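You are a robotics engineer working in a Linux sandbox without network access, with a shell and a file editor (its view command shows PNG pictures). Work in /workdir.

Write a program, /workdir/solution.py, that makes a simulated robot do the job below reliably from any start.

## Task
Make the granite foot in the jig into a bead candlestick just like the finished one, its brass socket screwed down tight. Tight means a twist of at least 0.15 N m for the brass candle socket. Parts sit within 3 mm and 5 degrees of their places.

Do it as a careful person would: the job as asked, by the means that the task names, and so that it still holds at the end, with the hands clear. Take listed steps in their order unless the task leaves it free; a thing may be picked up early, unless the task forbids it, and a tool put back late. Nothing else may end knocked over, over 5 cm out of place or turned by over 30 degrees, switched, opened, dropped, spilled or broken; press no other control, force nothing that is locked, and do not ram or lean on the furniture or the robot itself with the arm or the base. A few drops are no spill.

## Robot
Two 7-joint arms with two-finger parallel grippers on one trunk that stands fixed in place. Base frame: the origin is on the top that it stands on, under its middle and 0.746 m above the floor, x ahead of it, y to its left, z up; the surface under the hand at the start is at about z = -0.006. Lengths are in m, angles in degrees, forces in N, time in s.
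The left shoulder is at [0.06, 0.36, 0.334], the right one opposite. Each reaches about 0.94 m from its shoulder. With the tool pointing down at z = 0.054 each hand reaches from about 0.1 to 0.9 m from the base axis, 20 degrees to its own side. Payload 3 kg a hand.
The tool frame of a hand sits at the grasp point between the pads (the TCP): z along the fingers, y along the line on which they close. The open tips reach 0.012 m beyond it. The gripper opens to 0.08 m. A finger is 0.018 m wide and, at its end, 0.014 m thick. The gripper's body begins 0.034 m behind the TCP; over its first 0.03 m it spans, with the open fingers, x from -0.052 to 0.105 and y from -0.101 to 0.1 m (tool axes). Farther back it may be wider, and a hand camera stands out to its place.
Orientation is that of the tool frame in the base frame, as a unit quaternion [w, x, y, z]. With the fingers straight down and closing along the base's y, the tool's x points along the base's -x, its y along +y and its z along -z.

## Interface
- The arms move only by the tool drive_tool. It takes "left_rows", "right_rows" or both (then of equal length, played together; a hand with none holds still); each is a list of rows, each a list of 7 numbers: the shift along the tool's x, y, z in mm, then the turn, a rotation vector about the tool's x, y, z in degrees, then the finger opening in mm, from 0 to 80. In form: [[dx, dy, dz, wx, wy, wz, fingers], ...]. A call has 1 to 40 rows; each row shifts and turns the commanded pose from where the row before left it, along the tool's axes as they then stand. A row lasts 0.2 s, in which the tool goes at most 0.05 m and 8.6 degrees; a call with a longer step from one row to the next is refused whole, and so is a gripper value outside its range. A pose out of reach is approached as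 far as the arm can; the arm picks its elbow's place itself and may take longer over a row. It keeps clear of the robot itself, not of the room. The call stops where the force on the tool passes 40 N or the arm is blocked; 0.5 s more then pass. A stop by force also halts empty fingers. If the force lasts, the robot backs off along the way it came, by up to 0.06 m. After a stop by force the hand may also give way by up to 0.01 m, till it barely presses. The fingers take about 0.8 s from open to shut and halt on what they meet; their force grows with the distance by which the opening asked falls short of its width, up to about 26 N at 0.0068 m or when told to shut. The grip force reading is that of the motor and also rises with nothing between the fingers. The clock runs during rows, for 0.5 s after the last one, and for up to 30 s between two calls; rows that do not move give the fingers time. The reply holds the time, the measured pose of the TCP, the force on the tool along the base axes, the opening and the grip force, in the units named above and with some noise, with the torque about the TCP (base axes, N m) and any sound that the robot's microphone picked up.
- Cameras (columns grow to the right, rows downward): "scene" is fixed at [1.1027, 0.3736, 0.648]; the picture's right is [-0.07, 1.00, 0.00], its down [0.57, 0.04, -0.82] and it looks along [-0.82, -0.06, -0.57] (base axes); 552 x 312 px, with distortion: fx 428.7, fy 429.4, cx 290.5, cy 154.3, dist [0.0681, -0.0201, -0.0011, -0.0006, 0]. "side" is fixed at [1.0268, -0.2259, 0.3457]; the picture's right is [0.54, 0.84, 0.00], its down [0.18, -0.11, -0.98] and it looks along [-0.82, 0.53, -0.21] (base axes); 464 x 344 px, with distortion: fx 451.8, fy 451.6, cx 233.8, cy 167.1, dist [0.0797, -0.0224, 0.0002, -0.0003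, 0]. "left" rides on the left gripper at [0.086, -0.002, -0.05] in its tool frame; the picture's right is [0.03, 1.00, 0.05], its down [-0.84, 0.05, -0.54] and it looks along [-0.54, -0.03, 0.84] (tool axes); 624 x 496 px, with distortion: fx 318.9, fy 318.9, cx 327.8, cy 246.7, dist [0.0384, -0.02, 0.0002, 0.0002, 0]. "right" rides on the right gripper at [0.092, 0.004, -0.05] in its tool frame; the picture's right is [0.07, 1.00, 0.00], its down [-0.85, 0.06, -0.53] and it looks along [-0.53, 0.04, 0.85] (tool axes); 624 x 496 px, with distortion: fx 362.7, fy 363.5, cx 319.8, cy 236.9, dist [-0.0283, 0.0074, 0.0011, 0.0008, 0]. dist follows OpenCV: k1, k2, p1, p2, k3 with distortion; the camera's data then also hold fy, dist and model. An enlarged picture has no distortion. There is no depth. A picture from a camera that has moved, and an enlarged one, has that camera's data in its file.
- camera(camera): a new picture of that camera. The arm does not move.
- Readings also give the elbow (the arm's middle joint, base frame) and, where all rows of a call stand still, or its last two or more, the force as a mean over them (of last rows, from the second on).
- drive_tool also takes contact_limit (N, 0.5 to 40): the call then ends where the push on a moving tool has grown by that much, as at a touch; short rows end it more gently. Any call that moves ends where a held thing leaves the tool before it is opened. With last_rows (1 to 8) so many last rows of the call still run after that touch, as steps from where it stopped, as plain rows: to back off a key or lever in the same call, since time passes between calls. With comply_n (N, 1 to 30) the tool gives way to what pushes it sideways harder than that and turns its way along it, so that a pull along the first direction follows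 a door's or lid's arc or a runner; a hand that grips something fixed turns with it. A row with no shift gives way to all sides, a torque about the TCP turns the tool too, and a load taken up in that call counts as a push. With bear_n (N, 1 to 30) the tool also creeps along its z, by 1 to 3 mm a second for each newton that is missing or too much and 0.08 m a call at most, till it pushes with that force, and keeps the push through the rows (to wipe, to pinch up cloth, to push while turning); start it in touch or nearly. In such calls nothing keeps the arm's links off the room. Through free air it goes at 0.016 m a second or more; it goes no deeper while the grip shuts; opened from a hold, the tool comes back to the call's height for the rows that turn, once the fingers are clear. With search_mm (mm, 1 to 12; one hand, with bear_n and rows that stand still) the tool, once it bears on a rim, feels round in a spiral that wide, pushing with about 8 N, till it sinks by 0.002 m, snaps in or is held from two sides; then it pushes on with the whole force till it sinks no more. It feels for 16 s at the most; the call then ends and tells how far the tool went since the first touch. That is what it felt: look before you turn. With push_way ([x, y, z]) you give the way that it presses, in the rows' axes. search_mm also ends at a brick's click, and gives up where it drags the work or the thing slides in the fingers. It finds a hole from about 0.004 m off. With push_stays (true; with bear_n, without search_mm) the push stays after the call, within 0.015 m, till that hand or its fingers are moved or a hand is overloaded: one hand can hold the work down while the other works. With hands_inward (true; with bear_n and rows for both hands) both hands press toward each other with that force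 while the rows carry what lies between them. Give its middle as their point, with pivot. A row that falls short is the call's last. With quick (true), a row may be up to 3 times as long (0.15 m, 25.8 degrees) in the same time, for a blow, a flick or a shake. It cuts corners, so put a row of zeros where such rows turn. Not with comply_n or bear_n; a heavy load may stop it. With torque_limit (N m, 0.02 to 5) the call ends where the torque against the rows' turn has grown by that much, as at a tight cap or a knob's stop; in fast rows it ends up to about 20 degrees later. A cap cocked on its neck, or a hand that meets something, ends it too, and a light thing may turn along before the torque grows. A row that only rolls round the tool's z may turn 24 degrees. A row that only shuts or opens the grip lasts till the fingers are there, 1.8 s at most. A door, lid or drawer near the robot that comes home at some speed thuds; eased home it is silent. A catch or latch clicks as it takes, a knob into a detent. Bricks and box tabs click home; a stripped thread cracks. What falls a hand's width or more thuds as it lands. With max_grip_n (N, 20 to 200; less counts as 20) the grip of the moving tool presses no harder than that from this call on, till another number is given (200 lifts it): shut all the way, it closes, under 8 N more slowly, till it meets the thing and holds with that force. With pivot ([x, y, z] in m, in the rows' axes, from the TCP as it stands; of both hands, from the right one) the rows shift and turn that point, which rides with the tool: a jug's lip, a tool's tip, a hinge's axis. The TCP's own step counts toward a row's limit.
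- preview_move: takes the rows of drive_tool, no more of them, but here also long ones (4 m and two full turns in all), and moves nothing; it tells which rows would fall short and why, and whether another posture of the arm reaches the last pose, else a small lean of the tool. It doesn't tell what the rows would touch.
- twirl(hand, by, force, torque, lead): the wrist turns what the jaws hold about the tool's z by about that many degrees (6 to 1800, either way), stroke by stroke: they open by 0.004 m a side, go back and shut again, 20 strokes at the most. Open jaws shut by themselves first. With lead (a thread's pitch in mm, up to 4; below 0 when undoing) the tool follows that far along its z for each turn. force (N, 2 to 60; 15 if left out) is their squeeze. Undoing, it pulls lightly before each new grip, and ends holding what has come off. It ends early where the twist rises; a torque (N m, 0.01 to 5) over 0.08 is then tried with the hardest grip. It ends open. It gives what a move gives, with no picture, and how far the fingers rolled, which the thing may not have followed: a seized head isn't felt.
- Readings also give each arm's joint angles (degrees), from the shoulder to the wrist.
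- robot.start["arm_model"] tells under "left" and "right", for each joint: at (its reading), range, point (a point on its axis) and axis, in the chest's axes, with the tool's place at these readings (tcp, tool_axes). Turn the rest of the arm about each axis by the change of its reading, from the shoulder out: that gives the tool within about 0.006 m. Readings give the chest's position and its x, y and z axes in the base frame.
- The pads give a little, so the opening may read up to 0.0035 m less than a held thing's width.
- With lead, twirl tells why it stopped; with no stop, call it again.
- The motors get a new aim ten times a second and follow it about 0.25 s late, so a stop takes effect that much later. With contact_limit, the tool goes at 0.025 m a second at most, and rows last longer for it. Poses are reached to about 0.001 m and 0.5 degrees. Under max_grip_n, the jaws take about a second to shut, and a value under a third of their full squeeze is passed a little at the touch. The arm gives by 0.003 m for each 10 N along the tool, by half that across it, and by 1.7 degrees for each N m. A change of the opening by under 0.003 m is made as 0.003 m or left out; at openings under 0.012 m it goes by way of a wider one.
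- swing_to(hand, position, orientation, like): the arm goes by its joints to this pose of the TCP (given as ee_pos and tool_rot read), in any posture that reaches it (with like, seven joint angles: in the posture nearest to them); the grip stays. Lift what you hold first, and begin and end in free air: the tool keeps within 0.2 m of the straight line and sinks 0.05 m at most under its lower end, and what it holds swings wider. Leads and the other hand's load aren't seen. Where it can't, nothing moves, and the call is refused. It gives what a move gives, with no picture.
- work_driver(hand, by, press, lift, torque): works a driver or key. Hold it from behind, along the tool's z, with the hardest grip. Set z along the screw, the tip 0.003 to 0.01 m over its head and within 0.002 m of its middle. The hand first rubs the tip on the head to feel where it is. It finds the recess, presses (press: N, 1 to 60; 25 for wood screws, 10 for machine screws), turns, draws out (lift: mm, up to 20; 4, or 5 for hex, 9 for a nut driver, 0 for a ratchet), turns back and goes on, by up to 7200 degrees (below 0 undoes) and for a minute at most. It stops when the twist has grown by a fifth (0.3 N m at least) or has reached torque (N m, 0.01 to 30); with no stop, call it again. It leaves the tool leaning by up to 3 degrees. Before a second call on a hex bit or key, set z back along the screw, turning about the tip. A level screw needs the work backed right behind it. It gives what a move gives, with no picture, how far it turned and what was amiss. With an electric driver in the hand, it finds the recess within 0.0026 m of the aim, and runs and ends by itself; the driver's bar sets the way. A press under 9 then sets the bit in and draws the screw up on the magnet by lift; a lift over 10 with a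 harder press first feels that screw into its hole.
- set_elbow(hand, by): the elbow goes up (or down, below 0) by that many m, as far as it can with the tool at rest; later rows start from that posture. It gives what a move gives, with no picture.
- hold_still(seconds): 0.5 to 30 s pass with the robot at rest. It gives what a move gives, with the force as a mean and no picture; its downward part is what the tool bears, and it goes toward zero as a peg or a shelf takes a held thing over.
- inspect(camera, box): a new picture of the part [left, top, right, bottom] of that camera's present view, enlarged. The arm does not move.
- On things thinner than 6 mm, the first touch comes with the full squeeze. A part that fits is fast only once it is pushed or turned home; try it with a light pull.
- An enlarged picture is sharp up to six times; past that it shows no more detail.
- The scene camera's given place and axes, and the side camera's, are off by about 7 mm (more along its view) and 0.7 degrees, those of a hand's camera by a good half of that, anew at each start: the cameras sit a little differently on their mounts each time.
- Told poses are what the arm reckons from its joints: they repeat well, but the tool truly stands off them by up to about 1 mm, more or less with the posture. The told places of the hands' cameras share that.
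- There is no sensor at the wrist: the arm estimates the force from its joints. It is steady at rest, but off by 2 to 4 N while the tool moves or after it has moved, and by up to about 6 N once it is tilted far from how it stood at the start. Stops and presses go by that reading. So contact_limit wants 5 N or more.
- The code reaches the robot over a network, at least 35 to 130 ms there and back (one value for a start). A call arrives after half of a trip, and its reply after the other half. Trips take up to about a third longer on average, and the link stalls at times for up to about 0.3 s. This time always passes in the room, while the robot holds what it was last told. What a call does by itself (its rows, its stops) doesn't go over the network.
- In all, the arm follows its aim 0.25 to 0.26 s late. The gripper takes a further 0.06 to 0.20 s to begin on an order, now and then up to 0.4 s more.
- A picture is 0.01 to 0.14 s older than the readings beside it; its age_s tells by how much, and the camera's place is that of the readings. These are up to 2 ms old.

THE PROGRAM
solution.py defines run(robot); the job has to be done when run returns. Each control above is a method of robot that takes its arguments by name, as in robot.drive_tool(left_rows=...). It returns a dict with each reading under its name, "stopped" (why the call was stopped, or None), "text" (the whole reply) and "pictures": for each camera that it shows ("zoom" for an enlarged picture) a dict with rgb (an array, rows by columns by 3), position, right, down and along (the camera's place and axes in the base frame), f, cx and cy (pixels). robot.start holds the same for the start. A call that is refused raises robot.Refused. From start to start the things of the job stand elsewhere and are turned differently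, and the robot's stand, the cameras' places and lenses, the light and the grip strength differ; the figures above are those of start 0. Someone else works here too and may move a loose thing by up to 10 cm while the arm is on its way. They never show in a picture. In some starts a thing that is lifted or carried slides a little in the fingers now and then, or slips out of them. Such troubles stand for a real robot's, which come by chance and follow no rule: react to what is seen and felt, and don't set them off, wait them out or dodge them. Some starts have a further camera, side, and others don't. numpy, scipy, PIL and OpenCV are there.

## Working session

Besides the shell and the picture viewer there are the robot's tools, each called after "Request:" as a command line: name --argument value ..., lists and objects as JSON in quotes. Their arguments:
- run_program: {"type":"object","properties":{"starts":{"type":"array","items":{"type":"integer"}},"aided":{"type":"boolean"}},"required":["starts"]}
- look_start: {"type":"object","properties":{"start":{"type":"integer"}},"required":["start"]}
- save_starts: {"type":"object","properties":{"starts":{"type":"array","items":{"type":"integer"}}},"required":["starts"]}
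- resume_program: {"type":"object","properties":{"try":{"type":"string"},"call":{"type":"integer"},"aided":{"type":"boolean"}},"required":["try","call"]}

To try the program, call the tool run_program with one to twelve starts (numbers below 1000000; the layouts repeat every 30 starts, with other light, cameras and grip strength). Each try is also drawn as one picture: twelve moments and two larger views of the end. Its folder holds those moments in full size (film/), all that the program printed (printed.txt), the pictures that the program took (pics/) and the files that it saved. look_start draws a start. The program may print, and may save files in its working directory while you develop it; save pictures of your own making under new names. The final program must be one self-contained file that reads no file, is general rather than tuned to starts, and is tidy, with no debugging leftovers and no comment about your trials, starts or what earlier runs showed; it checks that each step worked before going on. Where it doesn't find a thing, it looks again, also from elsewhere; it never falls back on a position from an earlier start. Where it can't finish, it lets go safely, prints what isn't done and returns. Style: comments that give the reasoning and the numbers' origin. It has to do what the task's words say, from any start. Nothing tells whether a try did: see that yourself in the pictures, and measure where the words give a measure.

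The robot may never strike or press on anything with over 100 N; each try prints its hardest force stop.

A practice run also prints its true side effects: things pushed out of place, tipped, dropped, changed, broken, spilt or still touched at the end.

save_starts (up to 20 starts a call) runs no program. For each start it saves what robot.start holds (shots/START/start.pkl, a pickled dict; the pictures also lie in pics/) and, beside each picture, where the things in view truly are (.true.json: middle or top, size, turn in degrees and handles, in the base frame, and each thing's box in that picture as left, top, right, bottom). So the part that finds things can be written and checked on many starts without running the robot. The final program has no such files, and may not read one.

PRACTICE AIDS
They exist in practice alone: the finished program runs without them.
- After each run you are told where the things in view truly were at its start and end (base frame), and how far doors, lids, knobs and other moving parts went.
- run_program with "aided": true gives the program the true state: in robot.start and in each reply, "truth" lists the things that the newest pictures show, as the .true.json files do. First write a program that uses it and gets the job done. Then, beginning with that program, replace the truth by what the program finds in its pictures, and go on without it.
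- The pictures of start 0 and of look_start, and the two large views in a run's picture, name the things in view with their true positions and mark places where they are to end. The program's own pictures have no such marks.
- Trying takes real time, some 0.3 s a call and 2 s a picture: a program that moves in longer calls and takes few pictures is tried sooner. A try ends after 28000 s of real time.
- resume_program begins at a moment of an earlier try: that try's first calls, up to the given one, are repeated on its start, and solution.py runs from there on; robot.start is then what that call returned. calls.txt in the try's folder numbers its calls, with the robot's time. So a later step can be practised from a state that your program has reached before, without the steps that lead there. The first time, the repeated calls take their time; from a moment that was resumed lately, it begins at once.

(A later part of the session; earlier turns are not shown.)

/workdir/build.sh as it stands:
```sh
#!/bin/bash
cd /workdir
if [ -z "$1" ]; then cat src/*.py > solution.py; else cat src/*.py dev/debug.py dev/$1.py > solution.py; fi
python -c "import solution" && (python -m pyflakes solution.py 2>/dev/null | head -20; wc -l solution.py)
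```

```bash
cd /workdir && sed -n 1,62p src/50_bench.py; cat src/60_job.py
```

```text
# ---------------------------------------------------------------------------
# The bench: what stands where, and looking to find out
# ---------------------------------------------------------------------------

SURVEY_HEIGHT = 0.56    # from here a hand camera shows about a metre of the table
WORK_RADIUS = 0.5       # round the jig; the job's things stand within it, other jobs' beyond
NO_BALLS = np.zeros((0, 4))
ANY_PART = np.array([(0, 0, 0.0045, 0.031)])    # a ball round whichever part is between the pads


def other(hand):
    return HANDS[hand == "left"]


class Bench:
    def __init__(self, rig):
        self.rig = rig
        scene = View(rig.robot.start["pictures"]["scene"])
        aim = scene.on_level(scene.middle, 0)       # the scene camera is aimed roughly at the work
        self.middle = np.clip(aim, [0.25, -0.55, 0], [0.45, 0.55, 0])
        self.seen_radius = -1.0     # nothing is surveyed yet, so the arms stay high
        self.table = 0.0
        self.scale = 1.0
        self.post = None            # the collar and rod of the foot in the jig
        self.jig_yaw = 0.0
        self.sample = None          # the pan and socket of the finished candlestick
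        self.loose = {}             # parts on the table, as last seen
        self.clutter = NO_BALLS     # other things near the part last looked for
        self.stack = []             # parts on the rod
        self.hand = None            # the hand at work
        self.way_out = []           # the places by which it gets free again

    # Getting about

    def plate(self):
        return Block(self.post.middle, self.table + PLATE_HEIGHT * self.scale,
                     half=(PLATE_HALF * self.scale,) * 2, yaw=self.jig_yaw)

    def candlestick_blocks(self):
        if self.seen_radius < 0:
            return []
        foot, sample = self.post.at(0), self.sample
        slab, cleat = SLAB_HALF * self.scale, CLEAT_REACH * self.scale
        blocks = [Block(foot, foot[2], half=(slab, slab), yaw=self.jig_yaw),
                  *(Block(foot, foot[2] - 0.005, half=(cleat, 0.7 * slab), yaw=self.jig_yaw + more) for more in (0, 90)),
                  Block(foot, self.post.at(1)[2], THREAD.radius),
                  Block(sample.middle, self.table + 0.025, 0.055), Block(sample.middle, sample.at(1)[2] + 0.005, 0.023),
                  Block(sample.middle, sample.middle[2], 0.036, bottom=sample.at(0)[2] - 0.005)]
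        return blocks + [self.block_round(body) for body in self.stack]

    @staticmethod
    def block_round(body):
        upright = abs(body.axis[2]) > 0.95
        half_height = body.height / 2 if upright else body.radius
        top, bottom = body.middle[2] + half_height, body.middle[2] - half_height
        if upright:
            return Block(body.middle, top, body.radius, bottom=bottom)
        yaw = np.degrees(np.arctan2(body.axis[1], body.axis[0]))
        return Block(body.middle, top, 0.004, (body.height / 2 - 0.003, body.radius - 0.004), yaw, bottom)



# ---------------------------------------------------------------------------
# The job
# ---------------------------------------------------------------------------

PAD_MIDDLE = np.array([0.001, 0, 0.0045])   # in the tool frame; a part held here stays in the camera's view
GRIP_SHARE = {"blue": 0.7, "pan": 0.9, "socket": 0.7}   # height of the widest place, if not half way
GRIP_TILTS = (48, 40, 24, 12, 0, -12, -24)  # from 40 on the rod passes the hand; a little further out the table is near
FINGER_ROOM = 0.012     # opening beyond a part's width
HOVER = 0.065           # over a grip: clear of all loose things, with the part in the camera's view
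SOCKET_SINKS = 4 * MM   # over the rod's tip, before its thread bites
TRIES = 12              # for each part
PITCH = 0.8             # mm, an M5 thread
TIGHT = 0.25            # N m: well over the 0.15 asked, and under what the pads can hold


def width_of(held):
    return held.height if abs(held.axis[1]) > 0.7 else 2 * held.radius


def tool_with(held):
    """Balls round the hand as it lets go of this part."""
    return hand_balls(width_of(held) + FINGER_ROOM)


def rotation_for(axis, goal, yaw):
    """The tool rotation with this yaw that turns an axis in its frame to goal (up, or along the yaw)."""
    tilt = np.degrees(np.arctan2(axis[0], -axis[2]) + np.arctan2(goal @ heading(yaw), goal[2]))
    rotation = tool_rotation(yaw, tilt)
    return Rotation.align_vectors(goal, rotation @ axis)[0].as_matrix() @ rotation


class Builder:
    def __init__(self, robot):
        self.rig = Rig(robot)
        self.bench = Bench(self.rig)
        self.held = None        # the part in the hand, in its tool frame
        self.gripped_with = None    # the tool's rotation when it was picked up
        self.way_up = {}        # -1 for a bead that the sample has upside down

    @property
    def hand(self):
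        return self.bench.hand

    def release(self):
        self.held = None
        self.rig.fingers(self.hand, self.rig.width(self.hand) + FINGER_ROOM)

    # Picking up

    def grip_option(self, body, rooms, yaw, tilt, slant, higher):
        """The way down to a part with this turn of the hand, or None if the pads would not hold it.
        A way that slants gets under the mast's bracket, and a higher grip over the jig's plate."""
        rotation = tool_rotation(yaw, tilt)
        across = abs(body.axis @ rotation[:, 1])
        by_ends = across > 0.98
        widest = body.at(0.5 if by_ends else GRIP_SHARE.get(body.name, 0.5))
        position = widest - rotation @ PAD_MIDDLE
        tips = np.abs(rotation[2]) @ [0.009, 0, 0.012]
        position[2] = max(position[2], self.bench.level_at(body.middle) + tips + 1.5 * MM) + higher
        if (across < 0.2 or by_ends) and position[2] - tips < widest[2] - 2.5 * MM:
            return Option(rooms[int(by_ends)], line(position + HOVER * (UP + slant * heading(yaw)), position, rotation),
                          1.5 * abs(slant) + 500 * higher + 5 * min(across, 1 - across))

    def grip_options(self, body, clutter):
        """Ways to grip a lying or standing part. Each is priced with the way onto the rod that it allows;
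        one that allows none only serves to fetch the part to a better place."""
        lie = np.degrees(np.arctan2(body.axis[1], body.axis[0]))
        for hand in HANDS:
            rooms = [self.bench.room(hand, np.vstack([hand_balls(width + FINGER_ROOM), [*PAD_MIDDLE, 0.01]]),
                                     body.name, clutter) for width in (2 * body.radius, body.height)]
            # In a crowd only a narrow range of grips is clear, so more are tried round the roomiest ones.
            grips = grid_points(lie + np.arange(0, 360, 15), GRIP_TILTS, (0, -0.8, 0.8), (0, 4 * MM))
            tried = []
            for spread in (1, 0.7, 0.5, 0.3):
                for grip in grips:
                    if option := self.grip_option(body, rooms, *grip):
                        tried.append((option.room.hand_gap(option.poses), grip, option))
                tried.sort(key=lambda entry: -entry[0])
                grips = np.array([grip for _, grip, _ in tried[:30] * 5]).reshape(-1, 4)
                grips = np.clip(grips + spread * self.rig.rng.normal(0, [8, 8, 0.4, 2 * MM], grips.shape),
                                [-np.inf, -28, -1.2, 0], [np.inf, 52, 1.2, 8 * MM])
                grips[:, 1] = np.round(grips[:, 1] / 4) * 4
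            onward = {}
            for gap, _, option in tried:
                if gap < 0:
                    break
                held = self.as_gripped(body, *option.poses[-1])
                key = round(np.degrees(np.arctan2(*held.axis[::2])) / 4), held.axis[1]
                if key not in onward:
                    ways = [] if held.axis[1] else self.rod_options(hand, held, 30)
                    onward[key] = next(self.rig.workable(ways, afresh=True), None)
                direct = onward[key] is not None
                yield replace(option, cost=option.cost + (onward[key].cost if direct else 10), detail=direct)

    @staticmethod
    def as_gripped(body, position, rotation):
        """A part in the tool frame once the pads have centred and squared it.
        A bead that is the same both ways has its top at whichever end is handier."""
        held = body.within(position, rotation)
        axis = unit(held.axis * ([0, 1, 0] if abs(held.axis[1]) > 0.7 else [1, 0, 1]))
        flip = held.name in SAME_BOTH_WAYS and axis @ [0.2, 0, -1] < 0
        return replace(held, middle=held.middle * [1, 0, 1], axis=-axis if flip else axis)

    def pick(self, name):
        """Take a part from the table. Returns whether it is held so that it can go onto the rod."""
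        rig, bench = self.rig, self.bench
        body = bench.find(name)
        for _ in range(3):
            try:
                option = bench.go(self.grip_options(body, bench.clutter), f"grip the {name} part")
            except Setback:     # what looked like clutter may be mere shade; the touch will tell
                option = bench.go(self.grip_options(body, NO_BALLS), f"grip the {name} part")
            width = width_of(self.as_gripped(body, *option.poses[-1]))
            rig.fingers(self.hand, width + FINGER_ROOM)
            planned, (body, found) = body, bench.confirm(self.hand, body)
            if found < SEEN:
                raise Setback(f"the {name} part is no longer where it was seen")
            bench.loose[name] = body
            if apart(body.middle, planned.middle) < 5 * MM and abs(body.axis @ planned.axis) > 0.99:
                break
        else:
            raise Setback(f"the {name} part does not keep still")
        off = at_height(body.middle - planned.middle, 0)
        (hover, _), (position, rotation) = option.poses[0], option.poses[-1]
        rig.move(self.hand, hover + off, rotation)
        if rig.feel(self.hand, position + off, rotation) > 3 * MM:
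            raise Setback(f"the hand touched something on its way down to the {name} part")
        rig.fingers(self.hand, 0)
        shut = rig.width(self.hand)
        if abs(shut + 1.5 * MM - width) > 3.5 * MM:     # the pads give a little
            rig.fingers(self.hand, width + FINGER_ROOM)
            raise Setback(f"the fingers shut to {shut / MM:.0f} mm, which is not the {name} part's width")
        self.held, self.gripped_with = self.as_gripped(body, *rig.pose(self.hand)), rotation
        bench.leave()
        return option.detail

    def look_at_held(self):
        """Parts shift and tip between the pads, so the camera is asked how the part sits now."""
        pose = self.rig.pose(self.hand)
        body = self.held.moved(*pose)
        view = self.rig.close_up(self.hand, body.middle, max(body.radius, body.height / 2) + 0.012)
        pivot = body.at(GRIP_SHARE.get(body.name, 0.5))
        guesses = [replace(body, middle=body.middle - pivot).moved(pivot, turn(pose[1][:, 1], tip))
                   for tip in range(-40, 41, 8)]
        shifts = grid_points(np.arange(-2, 2.1), np.arange(-10, 10.1), [0]) * MM @ view.axes

        def evidence(fit):
            """A ball's outline fits at any tip; only the true one also accounts for the rim of the bore."""
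            edges = view.shows(fit[0].outline(view)[0]).sum()
            return fit[1] * np.sqrt(edges) * (1 - angle_between(fit[0].axis, body.axis) / 200)

        seen, found = max((locate([view], [guess], MM, shifts, 2, shift=(2, 2, 2), lean=4, grow=0.006)
                           for guess in guesses), key=evidence)
        if found < SEEN:
            raise Setback(f"the {body.name} part is not seen clearly in the hand")
        self.held = seen.within(*pose)

    # Putting down

    def free_spots(self):
        """The roomiest places that are surely on the table: those between things that stand on it."""
        bench = self.bench
        blocks = bench.blocks(self.held.name) + TRUNK_BLOCKS + BASE_PLATES
        things = [block.middle[:2] for block in blocks] + [bench.loose[self.held.name].middle[:2]]
        spots = at_height(bench.middle, bench.table) + grid_points(*[np.arange(-0.3, 0.31, 0.03)] * 2, [0])
        spots = spots[Delaunay(things).find_simplex(spots[:, :2]) >= 0]
        balls = np.column_stack([spots, np.zeros(len(spots))])
        room = np.min([block.gap(balls) - 0.4 * min(block.top, 0.2) for block in blocks], 0)
        return [spot for _, spot in well_apart(zip(room, spots), 0.06)[:5]]

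    def put_down(self, turn_over=False):
        """Set the part on a free place: as it was picked up or, to turn it over, a quarter turn on."""
        rig, bench = self.rig, self.bench
        self.look_at_held()
        held, lay = self.held, bench.loose[self.held.name]
        room = bench.room(self.hand, tool_with(held), held.name)
        if turn_over:
            rotations = [rotation_for(held.axis, side * heading(yaw), yaw) for yaw in range(0, 360, 30) for side in (-1, 1)]
        elif abs(lay.axis[2]) > 0.95:
            rotations = [rotation_for(held.axis, lay.axis, yaw) for yaw in range(0, 360, 30)]
        else:
            rotations = [turn(UP, yaw) @ self.gripped_with for yaw in range(0, 360, 30)]
        options = []
        for (rank, spot), rotation in itertools.product(enumerate(self.free_spots()), rotations):
            standing = abs(rotation[2] @ held.axis) > 0.95
            position = spot + (held.height / 2 if standing else held.radius) * UP - rotation @ held.middle
            lowest = (room.tool[:, :3] @ rotation[2] - room.tool[:, 3]).min() + position[2]
            if lowest > bench.table - 2 * MM:
                options.append(Option(room, line(position + HOVER * UP, position, rotation), rank / 2))
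        position, rotation = bench.go(options, f"put the {held.name} part down").poses[-1]
        if rig.feel(self.hand, position - MM * UP, rotation) > 6 * MM:
            raise Setback(f"something is in the way where the {held.name} part was to be put down")
        bench.loose[held.name] = held.moved(*rig.pose(self.hand))
        self.release()
        bench.leave()

    # Threading

    def seated(self, name):
        """A part as it will sit on the rod; the socket as it sits before it is screwed down."""
        bench = self.bench
        body = Body(name, SHAPES[name], None, self.way_up.get(name, 1) * UP, bench.scale)
        bottom = bench.post.at(0)[2] + COLLAR.height * bench.scale + sum(below.height for below in bench.stack)
        if name == "socket":
            bottom = bench.post.at(1)[2] - SOCKET_SINKS
        body.middle = at_height(bench.post.middle, bottom + body.height / 2)
        return body

    def onto_tip(self, held, yaw):
        """The tool pose that stands the held part upright with its bore's mouth on the rod's tip."""
        axis = self.way_up.get(held.name, 1) * held.axis
        rotation = rotation_for(axis, UP, yaw)
        return self.bench.post.at(1) - rotation @ (held.middle - axis * held.height / 2), rotation

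    def way_down(self, held, pose):
        """How far the part can be lowered from the tip: to its seat, or till the rod nears the hand."""
        tip = self.bench.post.at(1)
        balls = carried(pose_frames([pose]), tool_with(held))[0]
        over = balls[apart(balls, tip) < balls[:, 3] + THREAD.radius + 2.5 * MM]
        seat = self.seated(held.name)
        return min([tip[2] - seat.middle[2] + seat.height / 2, *(over[:, 2] - over[:, 3] - tip[2] - 4 * MM)])

    def rod_options(self, hand, held, yaw_step=15):
        """Ways onto the rod: two poses from which the camera sees its tip past the part, then over it and down."""
        bench = self.bench
        room = bench.room(hand, tool_with(held), held.name)
        room.blocks = [block for block in room.blocks if block.radius != THREAD.radius]     # way_down minds the rod
        tip, seat, options = bench.post.at(1), self.seated(held.name), []
        for yaw in range(0, 360, yaw_step):
            position, rotation = self.onto_tip(held, yaw)
            depth = self.way_down(held, (position, rotation))
            tilt = np.degrees(np.arctan2(rotation[2, 0], -rotation[2, 2]))
            # Lines of sight 8 to 34 degrees off the fingers' direction are in the picture and pass the part.
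            # Within 60 degrees of the vertical they also pass the pan's rim.
            sight = np.clip(tilt, 8, 34)
            if abs(tilt - sight) <= 60:
                ahead = self.rig.mounted[hand].eye + turn([0, 1, 0], -sight) @ [0, 0, 0.15]
                looks = [tip - rotation @ (ahead + [0, side * 0.025, 0]) for side in (-1, 1)]
                over = position + 0.02 * UP
                poses = [(place, rotation) for place in (*looks, at_height(looks[1], max(looks[1][2], over[2])))]
                fall = tip[2] - depth - (seat.middle[2] - seat.height / 2)
                options.append(Option(room, poses + line(over, position - depth * UP, rotation),
                                      70 * fall + abs(tilt - 25) / 60, yaw))
        return options

    def put_on_rod(self):
        rig, bench, hand, name = self.rig, self.bench, self.hand, self.held.name
        option = bench.go(self.rod_options(hand, self.held), f"put the {name} part on the rod")
        # The foot has play in its jig and the arm's error changes with its posture,
        # so the tip is sighted anew by the hand that is about to use it.
        thread = Body("thread", TIP, bench.post.at(1 - TIP.height / POST.height / 2), UP, bench.scale)
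        views = [rig.close_up(hand, thread.middle, 0.012)]
        rig.move(hand, *option.poses[1])
        views.append(rig.close_up(hand, thread.middle, 0.012))
        thread, found = locate(views, [thread], 0.4 * MM, shifts_within(0.4 * MM, 4 * MM, 1.6 * MM), 8, shift=(3, 3, 1), grow=0.02)
        if found < SEEN:
            raise Setback("the rod's tip is not seen clearly")
        off = thread.at(1) - bench.post.at(1)

        self.look_at_held()
        position, rotation = self.onto_tip(self.held, option.detail)
        if angle_between(rotation[:, 2], option.poses[0][1][:, 2]) > 8:
            raise Setback(f"the {name} part has tipped in the fingers")
        depth = self.way_down(self.held, (position, rotation))
        position += off
        rig.move(hand, *option.poses[2])
        rig.move(hand, position + 0.015 * UP, rotation)
        bench.way_out.insert(0, at_height(position, thread.middle[2] + 0.07))   # over a socket on the rod
        rig.move(hand, position + 0.004 * UP, rotation, speed=0.02)
        sunk = depth + MM - rig.feel(hand, position - (depth + MM) * UP, rotation)
        if sunk < min(depth - 2.7 * MM, 6 * MM):
            raise Setback(f"the {name} part stopped {sunk / MM:.1f} mm past the rod's tip")
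        self.release()
        bench.leave()
        rig.move(hand, at_height(option.poses[1][0], rig.pose(hand)[0][2]), rotation)
        self.check_seat(name, [hand])

    def check_seat(self, name, hands):
        """Add a part to the stack once it is seen on its seat; if not at once, then from the sides."""
        bench, seat = self.bench, self.seated(name)
        for lookers in (hands, bench.from_two_sides(seat.middle, 0.24)):
            views = [self.rig.close_up(hand, seat.middle, seat.radius + 0.018) for hand in lookers]
            body, found = locate(views, [seat], MM, shifts_within(MM, 2 * MM, 4 * MM), lean=2)
            if (found > SEEN and colour_match(views, body) > 0.35 and apart(body.middle, seat.middle) < 3.5 * MM
                    and abs(body.middle[2] - seat.middle[2]) < 3 * MM):
                bench.loose.pop(name, None)
                bench.stack.append(seat)
                return
        raise Setback(f"the {name} part is not seen on its seat")

    def add(self, name):
        """Get one part onto the rod, starting again from wherever a setback leaves it."""
        failed = 0
        for _ in range(TRIES):
            try:
                self.bench.leave()
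                if self.held is None:
                    failed = 0
                    if not self.pick(name):
                        self.put_down(turn_over=self.upside_down(name))
                        continue
                if failed == 3:     # a fresh grip may do better
                    self.put_down()
                    continue
                self.put_on_rod()
                return
            except Slipped:
                print(f"The {name} part slipped out of the fingers.")
                self.held = None
                self.rig.fingers(self.hand, 0.04)
            except Setback as setback:
                print(f"Setback: {setback}.")
                failed += 1
        raise Setback(f"the {name} part would not go on")

    def upside_down(self, name):
        return name not in SAME_BOTH_WAYS and self.way_up.get(name, 1) * self.bench.loose[name].axis[2] < -0.95

    # Screwing down

    def screw_down(self):
        """Turn the socket from above, in strokes as long as the room round the hand allows."""
        rig, bench = self.rig, self.bench
        socket = bench.stack[-1]
        opening, grip = 2 * socket.radius + 8 * MM, socket.at(1) - 7 * MM * UP
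        options = []
        for hand in HANDS:
            room = bench.room(hand, hand_balls(opening + 4 * MM))
            for yaw, stroke in itertools.product(range(0, 360, 15), (150, 90, 45)):
                poses = line(grip + 0.05 * UP, grip, tool_rotation(yaw, 0))
                poses += [(grip, tool_rotation(yaw - rolled, 0)) for rolled in range(15, stroke + 16, 15)]
                options.append(Option(room, poses, 300 / stroke, stroke))
        option = bench.go(options, "screw the socket down")
        hand, stroke, rotation = self.hand, option.detail, option.poses[0][1]
        rig.fingers(hand, opening)
        views = [rig.close_up(hand, socket.middle, 0.03)]
        seen, found = locate(views, [socket], MM, shifts_within(MM, 4 * MM), shift=(3, 3, 0.5), lean=3, grow=0.005)
        if found < SEEN:
            raise Setback("the socket is not seen on the rod")
        grip = at_height(seen.at(0.1), grip[2])     # a socket that leans is set upright by the grip
        rig.move(hand, grip + 0.025 * UP, rotation)
        if rig.feel(hand, grip, rotation) > 3 * MM:
            raise Setback("the fingers touched the socket on their way down")
        turned, tight = 0, 0
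        while tight < 2:    # the first stop may come a little early, so it has to be felt twice
            if turned > 12 * 360:       # the thread is only 15 turns long
                raise Setback("the socket turns without getting tight")
            stopped = rig.call("twirl", hand=hand, by=stroke, torque=TIGHT, lead=PITCH)
            tight = tight + 1 if stopped and "torque asked" in stopped else 0
            turned += stroke
            rig.roll_to(hand, at_height(grip, max(rig.pose(hand)[0][2], grip[2] - 5 * MM)), rotation)
        bench.leave()

    def check_whole(self, beads):
        """Read the new candlestick the way the sample was read, and see that the socket is down on the pan."""
        bench = self.bench
        pan, socket = bench.stack[-2:]
        crown = Body("crown", CROWN, pan.at(0) + CROWN.height * bench.scale / 2 * UP, UP, bench.scale)
        if [bead.name for bead in bench.read_candlestick(crown, bench.plate().top)] != [bead.name for bead in beads]:
            raise Setback("the beads do not look like the sample's")
        socket = replace(socket, middle=crown.at(1) - socket.height / 2 * UP)
        views = [self.rig.close_up(hand, crown.middle, 0.04) for hand in bench.from_two_sides(crown.middle, 0.24)]
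        seen, found = locate(views, [socket], MM, shifts_within(MM, 2 * MM, 6 * MM), lean=3)
        if found < SEEN or np.linalg.norm(seen.middle - socket.middle) > 3 * MM or angle_between(seen.axis, UP) > 5:
            raise Setback("the socket is not seen down on the pan")

    def finish(self):
        """Let go safely and take both hands clear."""
        for step in (self.bench.leave, lambda: self.held and self.put_down(), *(partial(self.bench.rest, h) for h in HANDS)):
            with contextlib.suppress(Setback, Slipped):
                step()


def persist(step, *arguments):
    """Try a step up to five times."""
    for _ in range(4):
        try:
            return step(*arguments)
        except Setback as setback:
            print(f"Trying again, because {setback}.")
    return step(*arguments)


def run(robot):
    builder = Builder(robot)
    bench = builder.bench
    undone = ["the beads", "pan", "socket", "tightening"]
    try:
        bench.find_candlesticks(bench.check_cameras())
        persist(bench.measure_foot)
        beads = persist(bench.read_candlestick, bench.sample, bench.table)
        builder.way_up = {bead.name: bead.axis[2] for bead in beads}
        undone[:1] = [bead.name for bead in beads]
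        while len(undone) > 1:
            builder.add(undone[0])
            undone.pop(0)
        persist(builder.screw_down)
        undone = ["the final check"]
        persist(builder.check_whole, beads)
        print("The candlestick is built and its socket is tight.")
    except Setback as setback:
        print(f"Stopped because {setback}. Not done: {', '.join(undone)}.")
    builder.finish()
```

```bash
cd /workdir && cat dev/full.py dev/debug.py dev/tr.py; ./build.sh full
```

```text
after(Bench,'measure_foot',lambda r,s:tr('foot scale %.3f table %.4f yaw %d'%(s.scale,s.table,s.jig_yaw),NOWTR.get('foot')))
after(Bench,'read_candlestick',lambda r,s,*a:tr('sample',[b.name+'+-'[int(b.axis[2]<0)] for b in r]))
after(Bench,'scan',lambda r,s,*a:tr('scan',r[0]))
after(Bench,'note_clutter',lambda r,s,*a:tr('clutter',len(s.clutter)))
after(Builder,'add',lambda r,s,n:tr('== added',n))
after(globals(),'colour_match',lambda r,v,b:callers(1,3) in ('scan','candidates','confirm') or tr('   colour',b.name,'%.2f'%r))
_run=run
def run(robot):
    t0=time.time()
    try: _run(spy(robot))
    except Exception: traceback.print_exc()
    dump(); print('real',round(time.time()-t0),'cpu',round(time.process_time()),now())
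TRIES=5

# ---- dev only
import pickle, time, traceback, functools, sys
LOG=[]; TR={}; DBG={}; TRACE=[]; FITS=[]; NOWTR={}
np.set_printoptions(suppress=True,linewidth=200)
def _kind(n): return {'enamel':'pan','brass':'socket','granite':'foot','finished':'sample','sample':'sign'}.get(n.split()[0],n.split()[0]) if any(w in n for w in ('clay bead','drip pan','candle','granite foot','sample sign')) else n
def callers(n=2,skip=2):
    f=sys._getframe(skip); names=[]
    while f:
        if f.f_code.co_name not in ('enlarged','close_up','<listcomp>','<genexpr>','wrapped','run','<module>','_run','<lambda>','inspect','keep') and f.f_code.co_filename.endswith('solution.py'): names.append(f.f_code.co_name)
        f=f.f_back
    return '<'.join(names[:n])
def _truth(rep):
    for t in rep.get('truth') or []: NOWTR[_kind(t['name'])]=t; TR.setdefault(t['name'],t)
def spy(robot):
    def keep(hand,rep):
        _truth(rep)
        p=dict(list(rep['pictures'].values())[0]); p['rgb']=cv2.imencode('.png',p['rgb'],[cv2.IMWRITE_PNG_COMPRESSION,1])[1] if not JPG else cv2.imencode('.jpg',p['rgb'],[cv2.IMWRITE_JPEG_QUALITY,95,cv2.IMWRITE_JPEG_SAMPLING_FACTOR,cv2.IMWRITE_JPEG_SAMPLING_FACTOR_444])[1]
        rig=DBG.get('rig'); rd=rig.reading if rig else robot.start
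        LOG.append(dict(tag=callers(),pic=p,hand=hand,err=rig.mount_error[hand].copy() if rig else None,t=rd['t'],
            truth=dict(NOWTR),reading={k:v for k,v in rd.items() if k.startswith(HANDS)}))
        return rep
    _truth(robot.start)
    class R:
        def __getattr__(s,k): return getattr(robot,k)
        def camera(s,camera): return keep(camera,robot.camera(camera=camera))
        def inspect(s,camera,box): return keep(camera,robot.inspect(camera=camera,box=box))
    return R()
JPG=True
def after(owner,name,fn):
    old=getattr(owner,name) if isinstance(owner,type) else owner[name]
    @functools.wraps(old)
    def wrapped(*a,**k):
        r=old(*a,**k)
        try: fn(r,*a,**k)
        except Exception as e: TRACE.append('HOOK ERROR %s %r'%(name,e))
        return r
    setattr(owner,name,wrapped) if isinstance(owner,type) else owner.__setitem__(name,wrapped)
def now(): return '%d/%d'%(DBG['rig'].reading['t'] if 'rig' in DBG else 0,len(LOG))
def tr(*a): TRACE.append(now()+' '+' '.join(map(str,a)))
def mm(v): return (np.asarray(v)*1000).round(1)
def vs(b):
    t=NOWTR.get({'thread':'foot','post':'foot','collar':'foot','crown':'socket'}.get(b.name,b.name))
    if not t: return ''
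    if b.name in ('thread','post','sample','crown'): return 'err %s'%mm(b.at(1)-np.r_[t['centre'][:2],t['foot_top_z'][1]])
    return 'err %s'%mm(b.middle-t['centre'])
def bs(b): return '%s at %s axis %s s %.3f %s'%(b.name,mm(b.middle),b.axis.round(2),b.scale,vs(b))
after(Rig,'__init__',lambda r,s,*a:DBG.update(rig=s))
after(Bench,'__init__',lambda r,s,*a:DBG.update(bench=s))
after(Builder,'__init__',lambda r,s,*a:DBG.update(builder=s))
after(Rig,'enlarged',lambda r,*a:setattr(r,'idx',len(LOG)-1))
after(Rig,'calibrate',lambda r,s,h,*a:tr('cal',h,mm(s.mount_error[h])))
def _fit(r,views,*a,**k):
    b,f=r; FITS.append(([getattr(v,'idx',-1) for v in views],b.name,b.shape.profile,b.middle.copy(),b.axis.copy(),b.scale,f)); tr('fit',callers(2,3),FITS[-1][0],'found %.2f'%f,bs(b))
after(globals(),'fit_body',_fit)
def _call(r,s,control,**k):
    _truth(s.reading); DBG['n']=DBG.get('n',0)+1
    h=k.get('hand') or next((h for h in HANDS if h+'_rows' in k),'left')
    if r or s.reading.get('heard') or control=='twirl' or 'contact_limit' in k or 'max_grip_n' in k or 'bear_n' in k:
        tr(' ',control,callers(2,3),'at',mm(s.pose(h)[0]),'w %.1f'%(s.width(h)*1000),'g',s.reading[h+'_gripper_force'],'F',s.reading[h+'_wrist_force'],(r or '')[:70],s.reading.get('heard') or '',s.reading.get('fingers rolled') or '',(s.reading['strokes'],s.joints(h)[6]) if 'strokes' in s.reading else '')
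after(Rig,'call',_call)
def _sw(r,s,h,j):
    if not r: tr('!! missed swing',h,j.round(),'now',s.joints(h).round())
after(Rig,'swing',_sw)
def _go(o,s,opts,purpose):
    R=o.poses[-1][1]
    tr('went',purpose,o.hand,'cost %.1f'%o.cost,'tilt %.0f'%np.degrees(np.arctan2(R[2,0],-R[2,2])),o.detail if not isinstance(o.detail,Body) else '',o.joints.round(),'gap %.1f'%(o.room.hand_gap(o.poses)*1e3),'above %.2f'%o.above if o.above else '')
after(Bench,'go',_go)
def _sb(s,m): Exception.__init__(s,m); tr('!!',callers(2,2),str(m)[:250])
Setback.__init__=_sb
def dump():
    pickle.dump(dict(log=LOG,truth=TR,fits=FITS),open('log.pkl','wb')); open('trace.txt','w').write('\n'.join(TRACE)+'\n')
import sys,glob,re
f=sorted(glob.glob(f'/workdir/runs/{sys.argv[1]}/trace.txt'))[-1]
out=[]
for l in open(f).read().splitlines():
    m=re.match(r'(\S+ fit \S+ \[.*?\]) found (\S+) (\S+)',l)
    if m:
        key=m[1]+m[3]
        if out and out[-1][0]==key:
            if float(m[2])>out[-1][1]: out[-1]=(key,float(m[2]),l)
            continue
        out.append((key,float(m[2]),l))
    else: out.append((None,0,l))
for _,_,l in out: print(re.sub(r'\s+',' ',l.replace('fit locate<','').replace('drive_tool ','').replace('-0.]','0]').replace('-0. ','0 ')).replace('[ ','[').replace(' ]',']')[:190])
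2045 solution.py
```

Request:
run_program --starts '[32,34,30,43,48,55,59,51]' --aided true

```text
start 32: the program ran to its end; ended at 826 s after 399 calls; force stops 0; side effects: none; picture: runs/024_start32/film.png
truly, at the start (base frame, m): teal clay bead middle [0.12, -0.167, 0.013], turned 72.0 degrees; cream clay bead middle [0.111, 0.001, 0.01], turned -92.0 degrees; red clay bead middle [0.123, -0.056, 0.015], turned 139.0 degrees; yellow clay bead middle [0.327, -0.139, 0.011], turned 143.0 degrees; blue clay bead middle [0.155, 0.147, 0.011], turned -7.0 degrees; enamel drip pan middle [0.378, 0.129, 0.005], turned 158.0 degrees; brass candle socket middle [0.209, -0.098, 0.015], turned 51.0 degrees; swift leaflet middle [0.505, -0.595, 0.122], turned 50.0 degrees; sample sign middle [0.224, -0.366, 0.019], turned 132.0 degrees; purple clay bead middle [0.423, -0.12, 0.013], turned -165.0 degrees; green clay bead middle [0.411, -0.01, 0.015], turned 139.0 degrees
truly, at the end (base frame, m): teal clay bead middle [0.219, 0.026, 0.05], turned 32.0 degrees; cream clay bead middle [0.219, 0.026, 0.074], turned 170.0 degrees; red clay bead middle [0.219, 0.027, 0.099], turned 123.0 degrees; yellow clay bead middle [0.219, 0.026, 0.126], turned 144.0 degrees; blue clay bead middle [0.219, 0.027, 0.149], turned -8.0 degrees; enamel drip pan middle [0.219, 0.026, 0.166], turned 160.0 degrees; brass candle socket middle [0.219, 0.027, 0.183], turned 108.0 degrees
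The candlestick is built and its socket is tight.
real 1286 cpu 205 825/138

start 34: the program ran to its end; ended at 1038 s after 499 calls; force stops 0; side effects: none; picture: runs/024_start34/film.png
truly, at the start (base frame, m): teal clay bead middle [0.193, -0.091, 0.004], turned 70.0 degrees; cream clay bead middle [0.047, -0.078, 0.002], turned 180.0 degrees; red clay bead middle [0.243, -0.054, 0.006], turned 99.0 degrees; yellow clay bead middle [0.222, 0.048, 0.003], turned -118.0 degrees; blue clay bead middle [0.068, 0.199, 0.002], turned -21.0 degrees; enamel drip pan middle [-0.076, -0.122, -0.003], turned 123.0 degrees; brass candle socket middle [0.06, 0.075, 0.006], turned 72.0 degrees; letter e block middle [0.578, 0.346, 0.003], turned 51.0 degrees; letter y block middle [0.525, 0.399, 0.003], turned 44.0 degrees; letter d block middle [0.67, 0.361, 0.004], turned 33.0 degrees; letter h block middle [0.575, 0.447, 0.003], turned 39.0 degrees; letter s block middle [0.522, 0.501, 0.007], turned -137.0 degrees; letter o block middle [0.468, 0.465, 0.003], turned 45.0 degrees; letter a block middle [0.645, 0.502, 0.004], turned 40.0 degrees; letter d block middle [0.581, 0.579, 0.004], turned -110.0 degrees; letter d block middle [0.451, 0.59, 0.004], turned 39.0 degrees
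truly, at the end (base frame, m): teal clay bead middle [0.148, -0.008, 0.039], turned 52.0 degrees; cream clay bead middle [0.147, -0.009, 0.062], turned -146.0 degrees; red clay bead middle [0.148, -0.008, 0.086], turned 65.0 degrees; yellow clay bead middle [0.148, -0.009, 0.111], turned -175.0 degrees; blue clay bead middle [0.148, -0.009, 0.133], turned 42.0 degrees; enamel drip pan middle [0.148, -0.008, 0.149], turned -32.0 degrees; brass candle socket middle [0.147, -0.008, 0.165], turned 49.0 degrees
Setback: the red part is no longer where it was seen.
The candlestick is built and its socket is tight.
real 1465 cpu 297 1038/168

start 30: the program ran to its end; ended at 1537 s after 1085 calls; force stops 0; side effects: none; picture: runs/024_start30/film.png
truly, at the start (base frame, m): teal clay bead middle [0.192, 0.188, 0.008], turned 170.0 degrees; cream clay bead middle [0.317, 0.585, 0.004], turned 0.0 degrees; red clay bead middle [0.42, 0.464, 0.009], turned 79.0 degrees; yellow clay bead middle [0.409, 0.684, 0.006], turned 34.0 degrees; blue clay bead middle [0.455, 0.231, 0.006], turned 123.0 degrees; enamel drip pan middle [0.39, 0.615, 0.0], turned 54.0 degrees; brass candle socket middle [0.376, 0.386, 0.009], turned 82.0 degrees; finished candlestick middle [0.55, 0.485, 0.085], turned -102.0 degrees; granite foot middle [0.29, 0.421, 0.082], turned -91.0 degrees; sample sign middle [0.559, 0.644, 0.015], turned -76.0 degrees; letter o block middle [0.383, -0.135, 0.006], turned -86.0 degrees; green clay bead middle [0.22, 0.556, 0.009], turned -110.0 degrees; letter d block middle [0.475, -0.205, 0.006], turned -100.0 degrees; letter y block middle [0.308, -0.134, 0.006], turned -91.0 degrees; purple clay bead middle [0.253, 0.708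, 0.008], turned -86.0 degrees; letter s block middle [0.377, -0.22, 0.007], turned -92.0 degrees
truly, at the end (base frame, m): teal clay bead middle [0.291, 0.421, 0.043], turned -126.0 degrees; cream clay bead middle [0.291, 0.422, 0.066], turned -57.0 degrees; red clay bead middle [0.291, 0.422, 0.091], turned -17.0 degrees; yellow clay bead middle [0.291, 0.421, 0.116], turned 26.0 degrees; blue clay bead middle [0.455, 0.231, 0.006], turned 123.0 degrees; enamel drip pan middle [0.39, 0.615, 0.0], turned 54.0 degrees; brass candle socket middle [0.376, 0.386, 0.009], turned 82.0 degrees
Setback: the yellow part is not seen on its seat.
Setback: could not get into place to grip the yellow part: no posture is clear.
Setback: could not get into place to grip the yellow part: no posture is clear.
Setback: could not get into place to grip the yellow part: no posture is clear.
Setback: could not get into place to grip the yellow part: no posture is clear.
Stopped because the yellow part would not go on. Not done: yellow, blue, pan, socket, tightening.
real 2273 cpu 838 1536/795

start 43: the program ran to its end; ended at 1014 s after 464 calls; force stops 0; side effects: none; picture: runs/024_start43/film.png
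truly, at the start (base frame, m): teal clay bead middle [0.202, 0.092, 0.011], turned -74.0 degrees; cream clay bead middle [0.128, -0.123, 0.008], turned -26.0 degrees; red clay bead middle [0.392, 0.088, 0.012], turned 13.0 degrees; yellow clay bead middle [0.082, 0.068, 0.009], turned -143.0 degrees; blue clay bead middle [0.082, 0.158, 0.009], turned -18.0 degrees; enamel drip pan middle [0.188, -0.276, 0.004], turned -72.0 degrees; brass candle socket middle [0.241, -0.138, 0.012], turned -133.0 degrees; purple clay bead middle [0.374, -0.253, 0.011], turned -166.0 degrees; green clay bead middle [0.338, -0.093, 0.012], turned 178.0 degrees
truly, at the end (base frame, m): teal clay bead middle [0.178, -0.044, 0.044], turned 58.0 degrees; cream clay bead middle [0.178, -0.044, 0.066], turned -46.0 degrees; red clay bead middle [0.178, -0.044, 0.089], turned 46.0 degrees; yellow clay bead middle [0.178, -0.044, 0.113], turned -124.0 degrees; blue clay bead middle [0.178, -0.044, 0.134], turned -20.0 degrees; enamel drip pan middle [0.178, -0.044, 0.149], turned -123.0 degrees; brass candle socket middle [0.178, -0.043, 0.165], turned -167.0 degrees
The teal part slipped out of the fingers.
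The candlestick is built and its socket is tight.
real 1634 cpu 242 1014/153

start 48: the program ran to its end; ended at 1008 s after 498 calls; force stops 0; side effects: none; picture: runs/024_start48/film.png
truly, at the start (base frame, m): teal clay bead middle [0.172, 0.211, 0.009], turned -20.0 degrees; cream clay bead middle [0.362, 0.184, 0.006], turned 63.0 degrees; red clay bead middle [0.279, 0.113, 0.011], turned -153.0 degrees; yellow clay bead middle [0.289, -0.016, 0.007], turned 178.0 degrees; blue clay bead middle [0.108, -0.13, 0.007], turned 76.0 degrees; enamel drip pan middle [-0.092, -0.152, 0.002], turned -34.0 degrees; brass candle socket middle [0.115, -0.053, 0.01], turned -27.0 degrees; letter y block middle [0.528, 0.465, 0.009], turned 1.0 degrees; letter e block middle [0.616, 0.427, 0.009], turned 108.0 degrees; letter o block middle [0.473, 0.542, 0.014], turned -111.0 degrees; letter h block middle [0.585, 0.54, 0.009], turned 46.0 degrees; letter d block middle [0.672, 0.493, 0.009], turned -1.0 degrees; letter s block middle [0.526, 0.586, 0.013], turned -130.0 degrees; letter a block middle [0.638, 0.619, 0.008], turned 24.0 degrees; letter d block middle [0.475, 0.643, 0.009], turned 68.0 degrees; letter d block middle [0.556, 0.668, 0.009], turned -133.0 degrees
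truly, at the end (base frame, m): teal clay bead middle [0.217, 0.034, 0.042], turned 24.0 degrees; red clay bead middle [0.217, 0.035, 0.086], turned -131.0 degrees; yellow clay bead middle [0.218, 0.034, 0.109], turned -129.0 degrees; blue clay bead middle [0.217, 0.035, 0.13], turned 50.0 degrees; enamel drip pan middle [0.217, 0.035, 0.145], turned -67.0 degrees; brass candle socket middle [0.217, 0.034, 0.16], turned 2.0 degrees
The candlestick is built and its socket is tight.
real 1472 cpu 307 1007/183

start 55: the program ran to its end; ended at 66 s after 71 calls; force stops 0; side effects: none; picture: runs/024_start55/film.png
truly, at the start (base frame, m): teal clay bead middle [0.345, -0.012, 0.01], turned -130.0 degrees; cream clay bead middle [0.075, -0.202, 0.007], turned 3.0 degrees; red clay bead middle [0.272, 0.184, 0.012], turned 179.0 degrees; yellow clay bead middle [0.054, -0.064, 0.008], turned 119.0 degrees; blue clay bead middle [0.286, 0.114, 0.008], turned -159.0 degrees; enamel drip pan middle [0.269, -0.195, 0.002], turned -71.0 degrees; brass candle socket middle [0.164, -0.243, 0.012], turned 137.0 degrees; letter y block middle [0.564, 0.363, 0.007], turned 59.0 degrees; letter e block middle [0.629, 0.324, 0.007], turned 52.0 degrees; letter d block middle [0.704, 0.321, 0.008], turned 88.0 degrees; letter o block middle [0.523, 0.43, 0.007], turned 50.0 degrees; letter h block middle [0.63, 0.434, 0.007], turned 56.0 degrees; letter s block middle [0.571, 0.479, 0.009], turned 44.0 degrees; letter a block middle [0.687, 0.471, 0.008], turned 55.0 degrees
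truly, at the end (base frame, m): teal clay bead middle [0.345, -0.012, 0.01], turned -130.0 degrees; cream clay bead middle [0.075, -0.202, 0.007], turned 3.0 degrees; red clay bead middle [0.272, 0.184, 0.012], turned 179.0 degrees; yellow clay bead middle [0.054, -0.064, 0.008], turned 119.0 degrees; blue clay bead middle [0.286, 0.114, 0.008], turned -159.0 degrees; enamel drip pan middle [0.269, -0.195, 0.002], turned -71.0 degrees; brass candle socket middle [0.164, -0.243, 0.012], turned 137.0 degrees
Stopped because the right camera could not be checked. Not done: the beads, pan, socket, tightening.
real 93 cpu 13 65/48

start 59: the program ran to its end; ended at 812 s after 414 calls; force stops 0; side effects: none; picture: runs/024_start59/film.png
truly, at the start (base frame, m): teal clay bead middle [0.438, 0.063, 0.005], turned -47.0 degrees; cream clay bead middle [0.124, -0.002, 0.003], turned 90.0 degrees; red clay bead middle [0.154, 0.221, 0.007], turned 134.0 degrees; yellow clay bead middle [0.286, 0.191, 0.003], turned 72.0 degrees; blue clay bead middle [0.404, 0.023, 0.003], turned 75.0 degrees; enamel drip pan middle [0.338, -0.157, -0.002], turned 19.0 degrees; brass candle socket middle [0.143, -0.129, 0.007], turned 169.0 degrees; letter y block middle [0.674, 0.393, 0.004], turned 62.0 degrees; letter o block middle [0.593, 0.479, 0.005], turned 47.0 degrees; letter e block middle [0.752, 0.352, 0.004], turned 31.0 degrees; letter h block middle [0.695, 0.47, 0.004], turned 37.0 degrees; letter d block middle [0.788, 0.417, 0.004], turned 34.0 degrees; letter s block middle [0.64, 0.543, 0.008], turned -137.0 degrees; letter d block middle [0.695, 0.572, 0.004], turned -138.0 degrees; letter a block middle [0.775, 0.525, 0.004],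 turned 31.0 degrees; letter d block middle [0.59, 0.617, 0.004], turned 60.0 degrees
truly, at the end (base frame, m): teal clay bead middle [0.251, 0.03, 0.039], turned -52.0 degrees; cream clay bead middle [0.25, 0.03, 0.061], turned 106.0 degrees; red clay bead middle [0.25, 0.03, 0.085], turned -173.0 degrees; yellow clay bead middle [0.251, 0.03, 0.11], turned 79.0 degrees; blue clay bead middle [0.251, 0.03, 0.131], turned 87.0 degrees; enamel drip pan middle [0.251, 0.03, 0.147], turned 44.0 degrees; brass candle socket middle [0.251, 0.03, 0.162], turned -153.0 degrees
Setback: the cream part stopped 1.8 mm past the rod's tip.
Setback: the cream part has tipped in the fingers.
The candlestick is built and its socket is tight.
real 1289 cpu 193 811/143

start 51: the program ran to its end; ended at 829 s after 426 calls; force stops 0; side effects: none; picture: runs/024_start51/film.png
truly, at the start (base frame, m): teal clay bead middle [0.039, -0.127, 0.003], turned 18.0 degrees; cream clay bead middle [0.247, 0.195, 0.001], turned -83.0 degrees; red clay bead middle [0.342, -0.126, 0.005], turned -85.0 degrees; yellow clay bead middle [0.095, -0.093, 0.002], turned 123.0 degrees; blue clay bead middle [0.402, 0.222, 0.002], turned -2.0 degrees; enamel drip pan middle [0.361, -0.005, -0.004], turned -153.0 degrees; brass candle socket middle [0.467, 0.003, 0.005], turned -167.0 degrees; finished candlestick middle [0.535, -0.059, 0.087], turned -87.0 degrees; sample sign middle [0.506, 0.178, 0.01], turned -92.0 degrees
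truly, at the end (base frame, m): teal clay bead middle [0.207, -0.042, 0.036], turned 14.0 degrees; cream clay bead middle [0.207, -0.042, 0.057], turned -69.0 degrees; red clay bead middle [0.207, -0.042, 0.08], turned -76.0 degrees; yellow clay bead middle [0.207, -0.042, 0.103], turned 109.0 degrees; blue clay bead middle [0.207, -0.042, 0.124], turned -28.0 degrees; enamel drip pan middle [0.207, -0.042, 0.139], turned -174.0 degrees; brass candle socket middle [0.208, -0.042, 0.154], turned -176.0 degrees
Setback: the yellow part is no longer where it was seen.
The socket part slipped out of the fingers.
The candlestick is built and its socket is tight.
real 1313 cpu 252 829/166
```

```bash
cd /workdir; python dev/tr.py 024_start55 | head -30; python dev/tr.py 024_start30 | grep -n -B14 -A3 "not seen on its seat" | head -40
```

```text
11/2 went look down right cost 0.6 tilt 33 300 [51. -14. 1. 120. 34. 64. 100.] gap 45.0 
11/6 !! go<look_down could not get into place to look down: no posture is clear
11/6 !! look_down<check_cameras no camera gets over the place to be looked at
13/6 went look down right cost 0.3 tilt 33 300 [46. -21. -6. 126. 32. 72. 91.] gap 45.0 
16/10 went look down right cost 0.7 tilt 33 420 [59. 24. 4. 64. 0. 125. 4.] gap 45.0 
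20/14 fingers<calibrate at [306.1 124.6 467.2] w 24.0 g 0.0 F [-0.9, 0.0, 1.2] 
21/16 fingers<calibrate at [306.1 124.6 467.1] w 50.0 g 0.0 F [-0.8, -0.1, 1.1] 
23/18 fingers<calibrate at [306.1 124.6 467.1] w 80.0 g 0.0 F [-0.8, 0.0, 1.1] 
23/20 !! calibrate<check_cameras the right camera shows too little to be checked
29/20 went look down right cost 0.3 tilt 33 30 [47. 11. -3. 82. 9. 118. 16.] gap 45.0 
33/24 went look down right cost 0.7 tilt 33 150 [70. -30. 2. 131. -31. 87. -74.] gap 45.0 
37/28 fingers<calibrate at [271.6 -40.1 467.2] w 24.0 g 0.1 F [-1.3, -2.4, -1.5] 
38/30 fingers<calibrate at [271.6 -40.1 467.2] w 50.0 g 0.0 F [-1.4, -2.4, -1.4] 
40/32 fingers<calibrate at [271.6 -40.1 467.2] w 80.0 g 0.1 F [-1.3, -2.4, -1.4] 
40/34 !! calibrate<check_cameras the right camera shows too little to be checked
45/34 went look down right cost 0.3 tilt 33 120 [51. -29. 3. 130. -29. 93. -65.] gap 45.0 
49/38 went look down right cost 0.6 tilt 33 330 [14. -4. -2. 103. 22. 106. 43.] gap 45.0 
53/42 fingers<calibrate at [484.4 -187.8 467.2] w 24.0 g 0.0 F [-0.6, -1.1, -0.7] 
55/44 fingers<calibrate at [484.4 -187.8 467.2] w 50.0 g 0.0 F [-0.7, -1.2, -0.7] 
56/46 fingers<calibrate at [484.4 -187.8 467.1] w 80.0 g 0.1 F [-0.7, -1.2, -0.8] 
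56/48 !! calibrate<check_cameras the right camera shows too little to be checked
56/48 !! check_cameras the right camera could not be checked
117-425/118 confirm [117] found 0.76 yellow at [409.5 683. 5.7] axis [0 0. 1.] s 1.011 err [0.5 -1. -0.3]
118-430/118 feel<pick at [413. 684.6 10.8] w 39.7 g 0.1 F [-1.1, 2.2, 1.0] 
119-432/118 fingers<pick at [413.2 685. 10.9] w 26.9 g 21.4 F [-1.4, 2.2, 1.1] 
120-436/118 went put the yellow part on the rod left cost 1.8 tilt 40 15 [-13. -8. -6. 145. -3. 82. -2.] gap 7.5 
121-438/120 put_on_rod [118, 119] found 0.67 thread at [291. 420.6 156.9] axis [0. 0 1.] s 1.026 err [0 -0.4 -0.2]
122-438/121 look_at_held [120] found 0.87 yellow at [344. 413.4 211.1] axis [-0.01 0.03 1.] s 1.012 err [0 -0.6 0.1]
123-447/121 feel<put_on_rod at [295.2 421.6 121.4] w 26.7 g 20.5 F [-2.4, 1.8, 1.7] 
124-448/121 fingers<release at [295.3 421.5 120.4] w 38.7 g 0.1 F [-2.6, 1.8, -0.4] 
125-454/122 check_seat [121] found 0.68 yellow at [291.6 419.6 119.8] axis [0 0. 1.] s 0.992 err [0.6 -1.4 3.8]
126-454/122 colour yellow 0.70
127-460/122 went look from the side left cost 1.3 tilt -12 195 [-17. -31. 0. 158. 0 65. -182.] gap 45.0 
128-474/123 went look from the side right cost 1.5 tilt -12 135 [64. 43. 4. 66. 9. 66. -71.] gap 45.0 
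129-474/124 check_seat [122, 123] found 0.67 yellow at [292.2 420.9 118.7] axis [0. 0 1.] s 0.992 err [1.2 -0.1 2.7]
130-474/124 colour yellow 0.95
131:474/124 !! check_seat<put_on_rod the yellow part is not seen on its seat
132-489/124 went look down left cost 0.6 tilt 33 90 [-57. 14. 5. 101. 18. 92. 34.] gap 45.0 
133-489/129 confirm [128] found 0.03 yellow at [406.5 671.8 8.6] axis [-0.87 0.49 0] s 0.992 err [115.5 250.8 -107.4]
134-489/130 confirm [129] found 0.14 yellow at [336.8 446.1 17.5] axis [-0.94 0.34 0.07] s 0.990 err [45.8 25.1 -98.5]
```

```bash
cd /workdir && cat dev/show.py | head -50; python dev/show.py 024_start55 "[14,15,16,17,18,19,28,29,30,31,32,33]" 4 0.5; cp view/log.png view/a.png;  python dev/show.py 024_start55 "[6,7,8,9,10,11,12,13]" 4 0.5; cp view/log.png view/b.png; python dev/tr.py 024_start30 | grep -E "check_seat|foot scale|measure_foot" | head -20
```

```text
from common import *
src()
D=getlog(sys.argv[1]); L=D['log']
if len(sys.argv)==2:
    print(' '.join(f"{i}:{e['tag']}" for i,e in enumerate(L) if i==0 or e['tag']!=L[i-1]['tag']),len(L)); sys.exit()
sel=eval(sys.argv[2]); n=int(sys.argv[3]); sc=float(sys.argv[4])
ims=[]
for i in sel:
    if i>=len(L): continue
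    e=L[i]; v=View(pic(e),e['err'] if e['err'] is not None else (0,)*6); k=sc*624/v.size[0]
    im=cv2.resize(v.rgb,None,fx=k,fy=k,interpolation=cv2.INTER_AREA)
    fits=[f for f in D.get('fits',[]) if i in f[0]]
    if fits and len(sys.argv)<6:
        _,name,prof,m,a,s,f=max(fits,key=lambda f:f[-1])
        dots(im,(v.project(Body(name,Shape(prof/MM),m,a,s).outline(v)[0])+.5)*k-.5,r=0.8)
    ims.append(label(im,f"{i} {e['tag']}"))
save('log.png',grid(ims,n))
128/62 foot scale 0.992 table -0.0052 yaw 88 {'name': 'granite foot', 'centre': [0.29, 0.421, 0.082], 'size': [0.072, 0.072, 0.157], 'yaw': -91.0, 'tilt': 0, 'foot_top_z': [0.003, 0.161]}
232/88 check_seat [87] found 0.66 teal at [290.5 419.1 46.3] axis [0. 0 1.] s 0.992 err [0.5 -0.9 3.3]
255/90 check_seat [88, 89] found 0.65 teal at [291.2 419.7 45.4] axis [-0.01 0. 1.] s 0.992 err [1.2 -0.3 2.4]
325/100 check_seat [99] found 0.32 cream at [291.7 420.4 67.9] axis [-0.05 0.03 1.] s 0.992 err [0.7 -0.6 1.9]
334/102 check_seat [100, 101] found 0.53 cream at [291.4 421.8 66.5] axis [-0.01 -0.04 1.] s 0.992 err [0.4 0.8 0.5]
399/112 check_seat [111] found 0.68 red at [291.5 420.5 93.2] axis [0. 0 1.] s 0.992 err [0.5 -1.5 2.2]
454/122 check_seat [121] found 0.68 yellow at [291.6 419.6 119.8] axis [0 0. 1.] s 0.992 err [0.6 -1.4 3.8]
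474/124 check_seat [122, 123] found 0.67 yellow at [292.2 420.9 118.7] axis [0. 0 1.] s 0.992 err [1.2 -0.1 2.7]
474/124 !! check_seat<put_on_rod the yellow part is not seen on its seat
```

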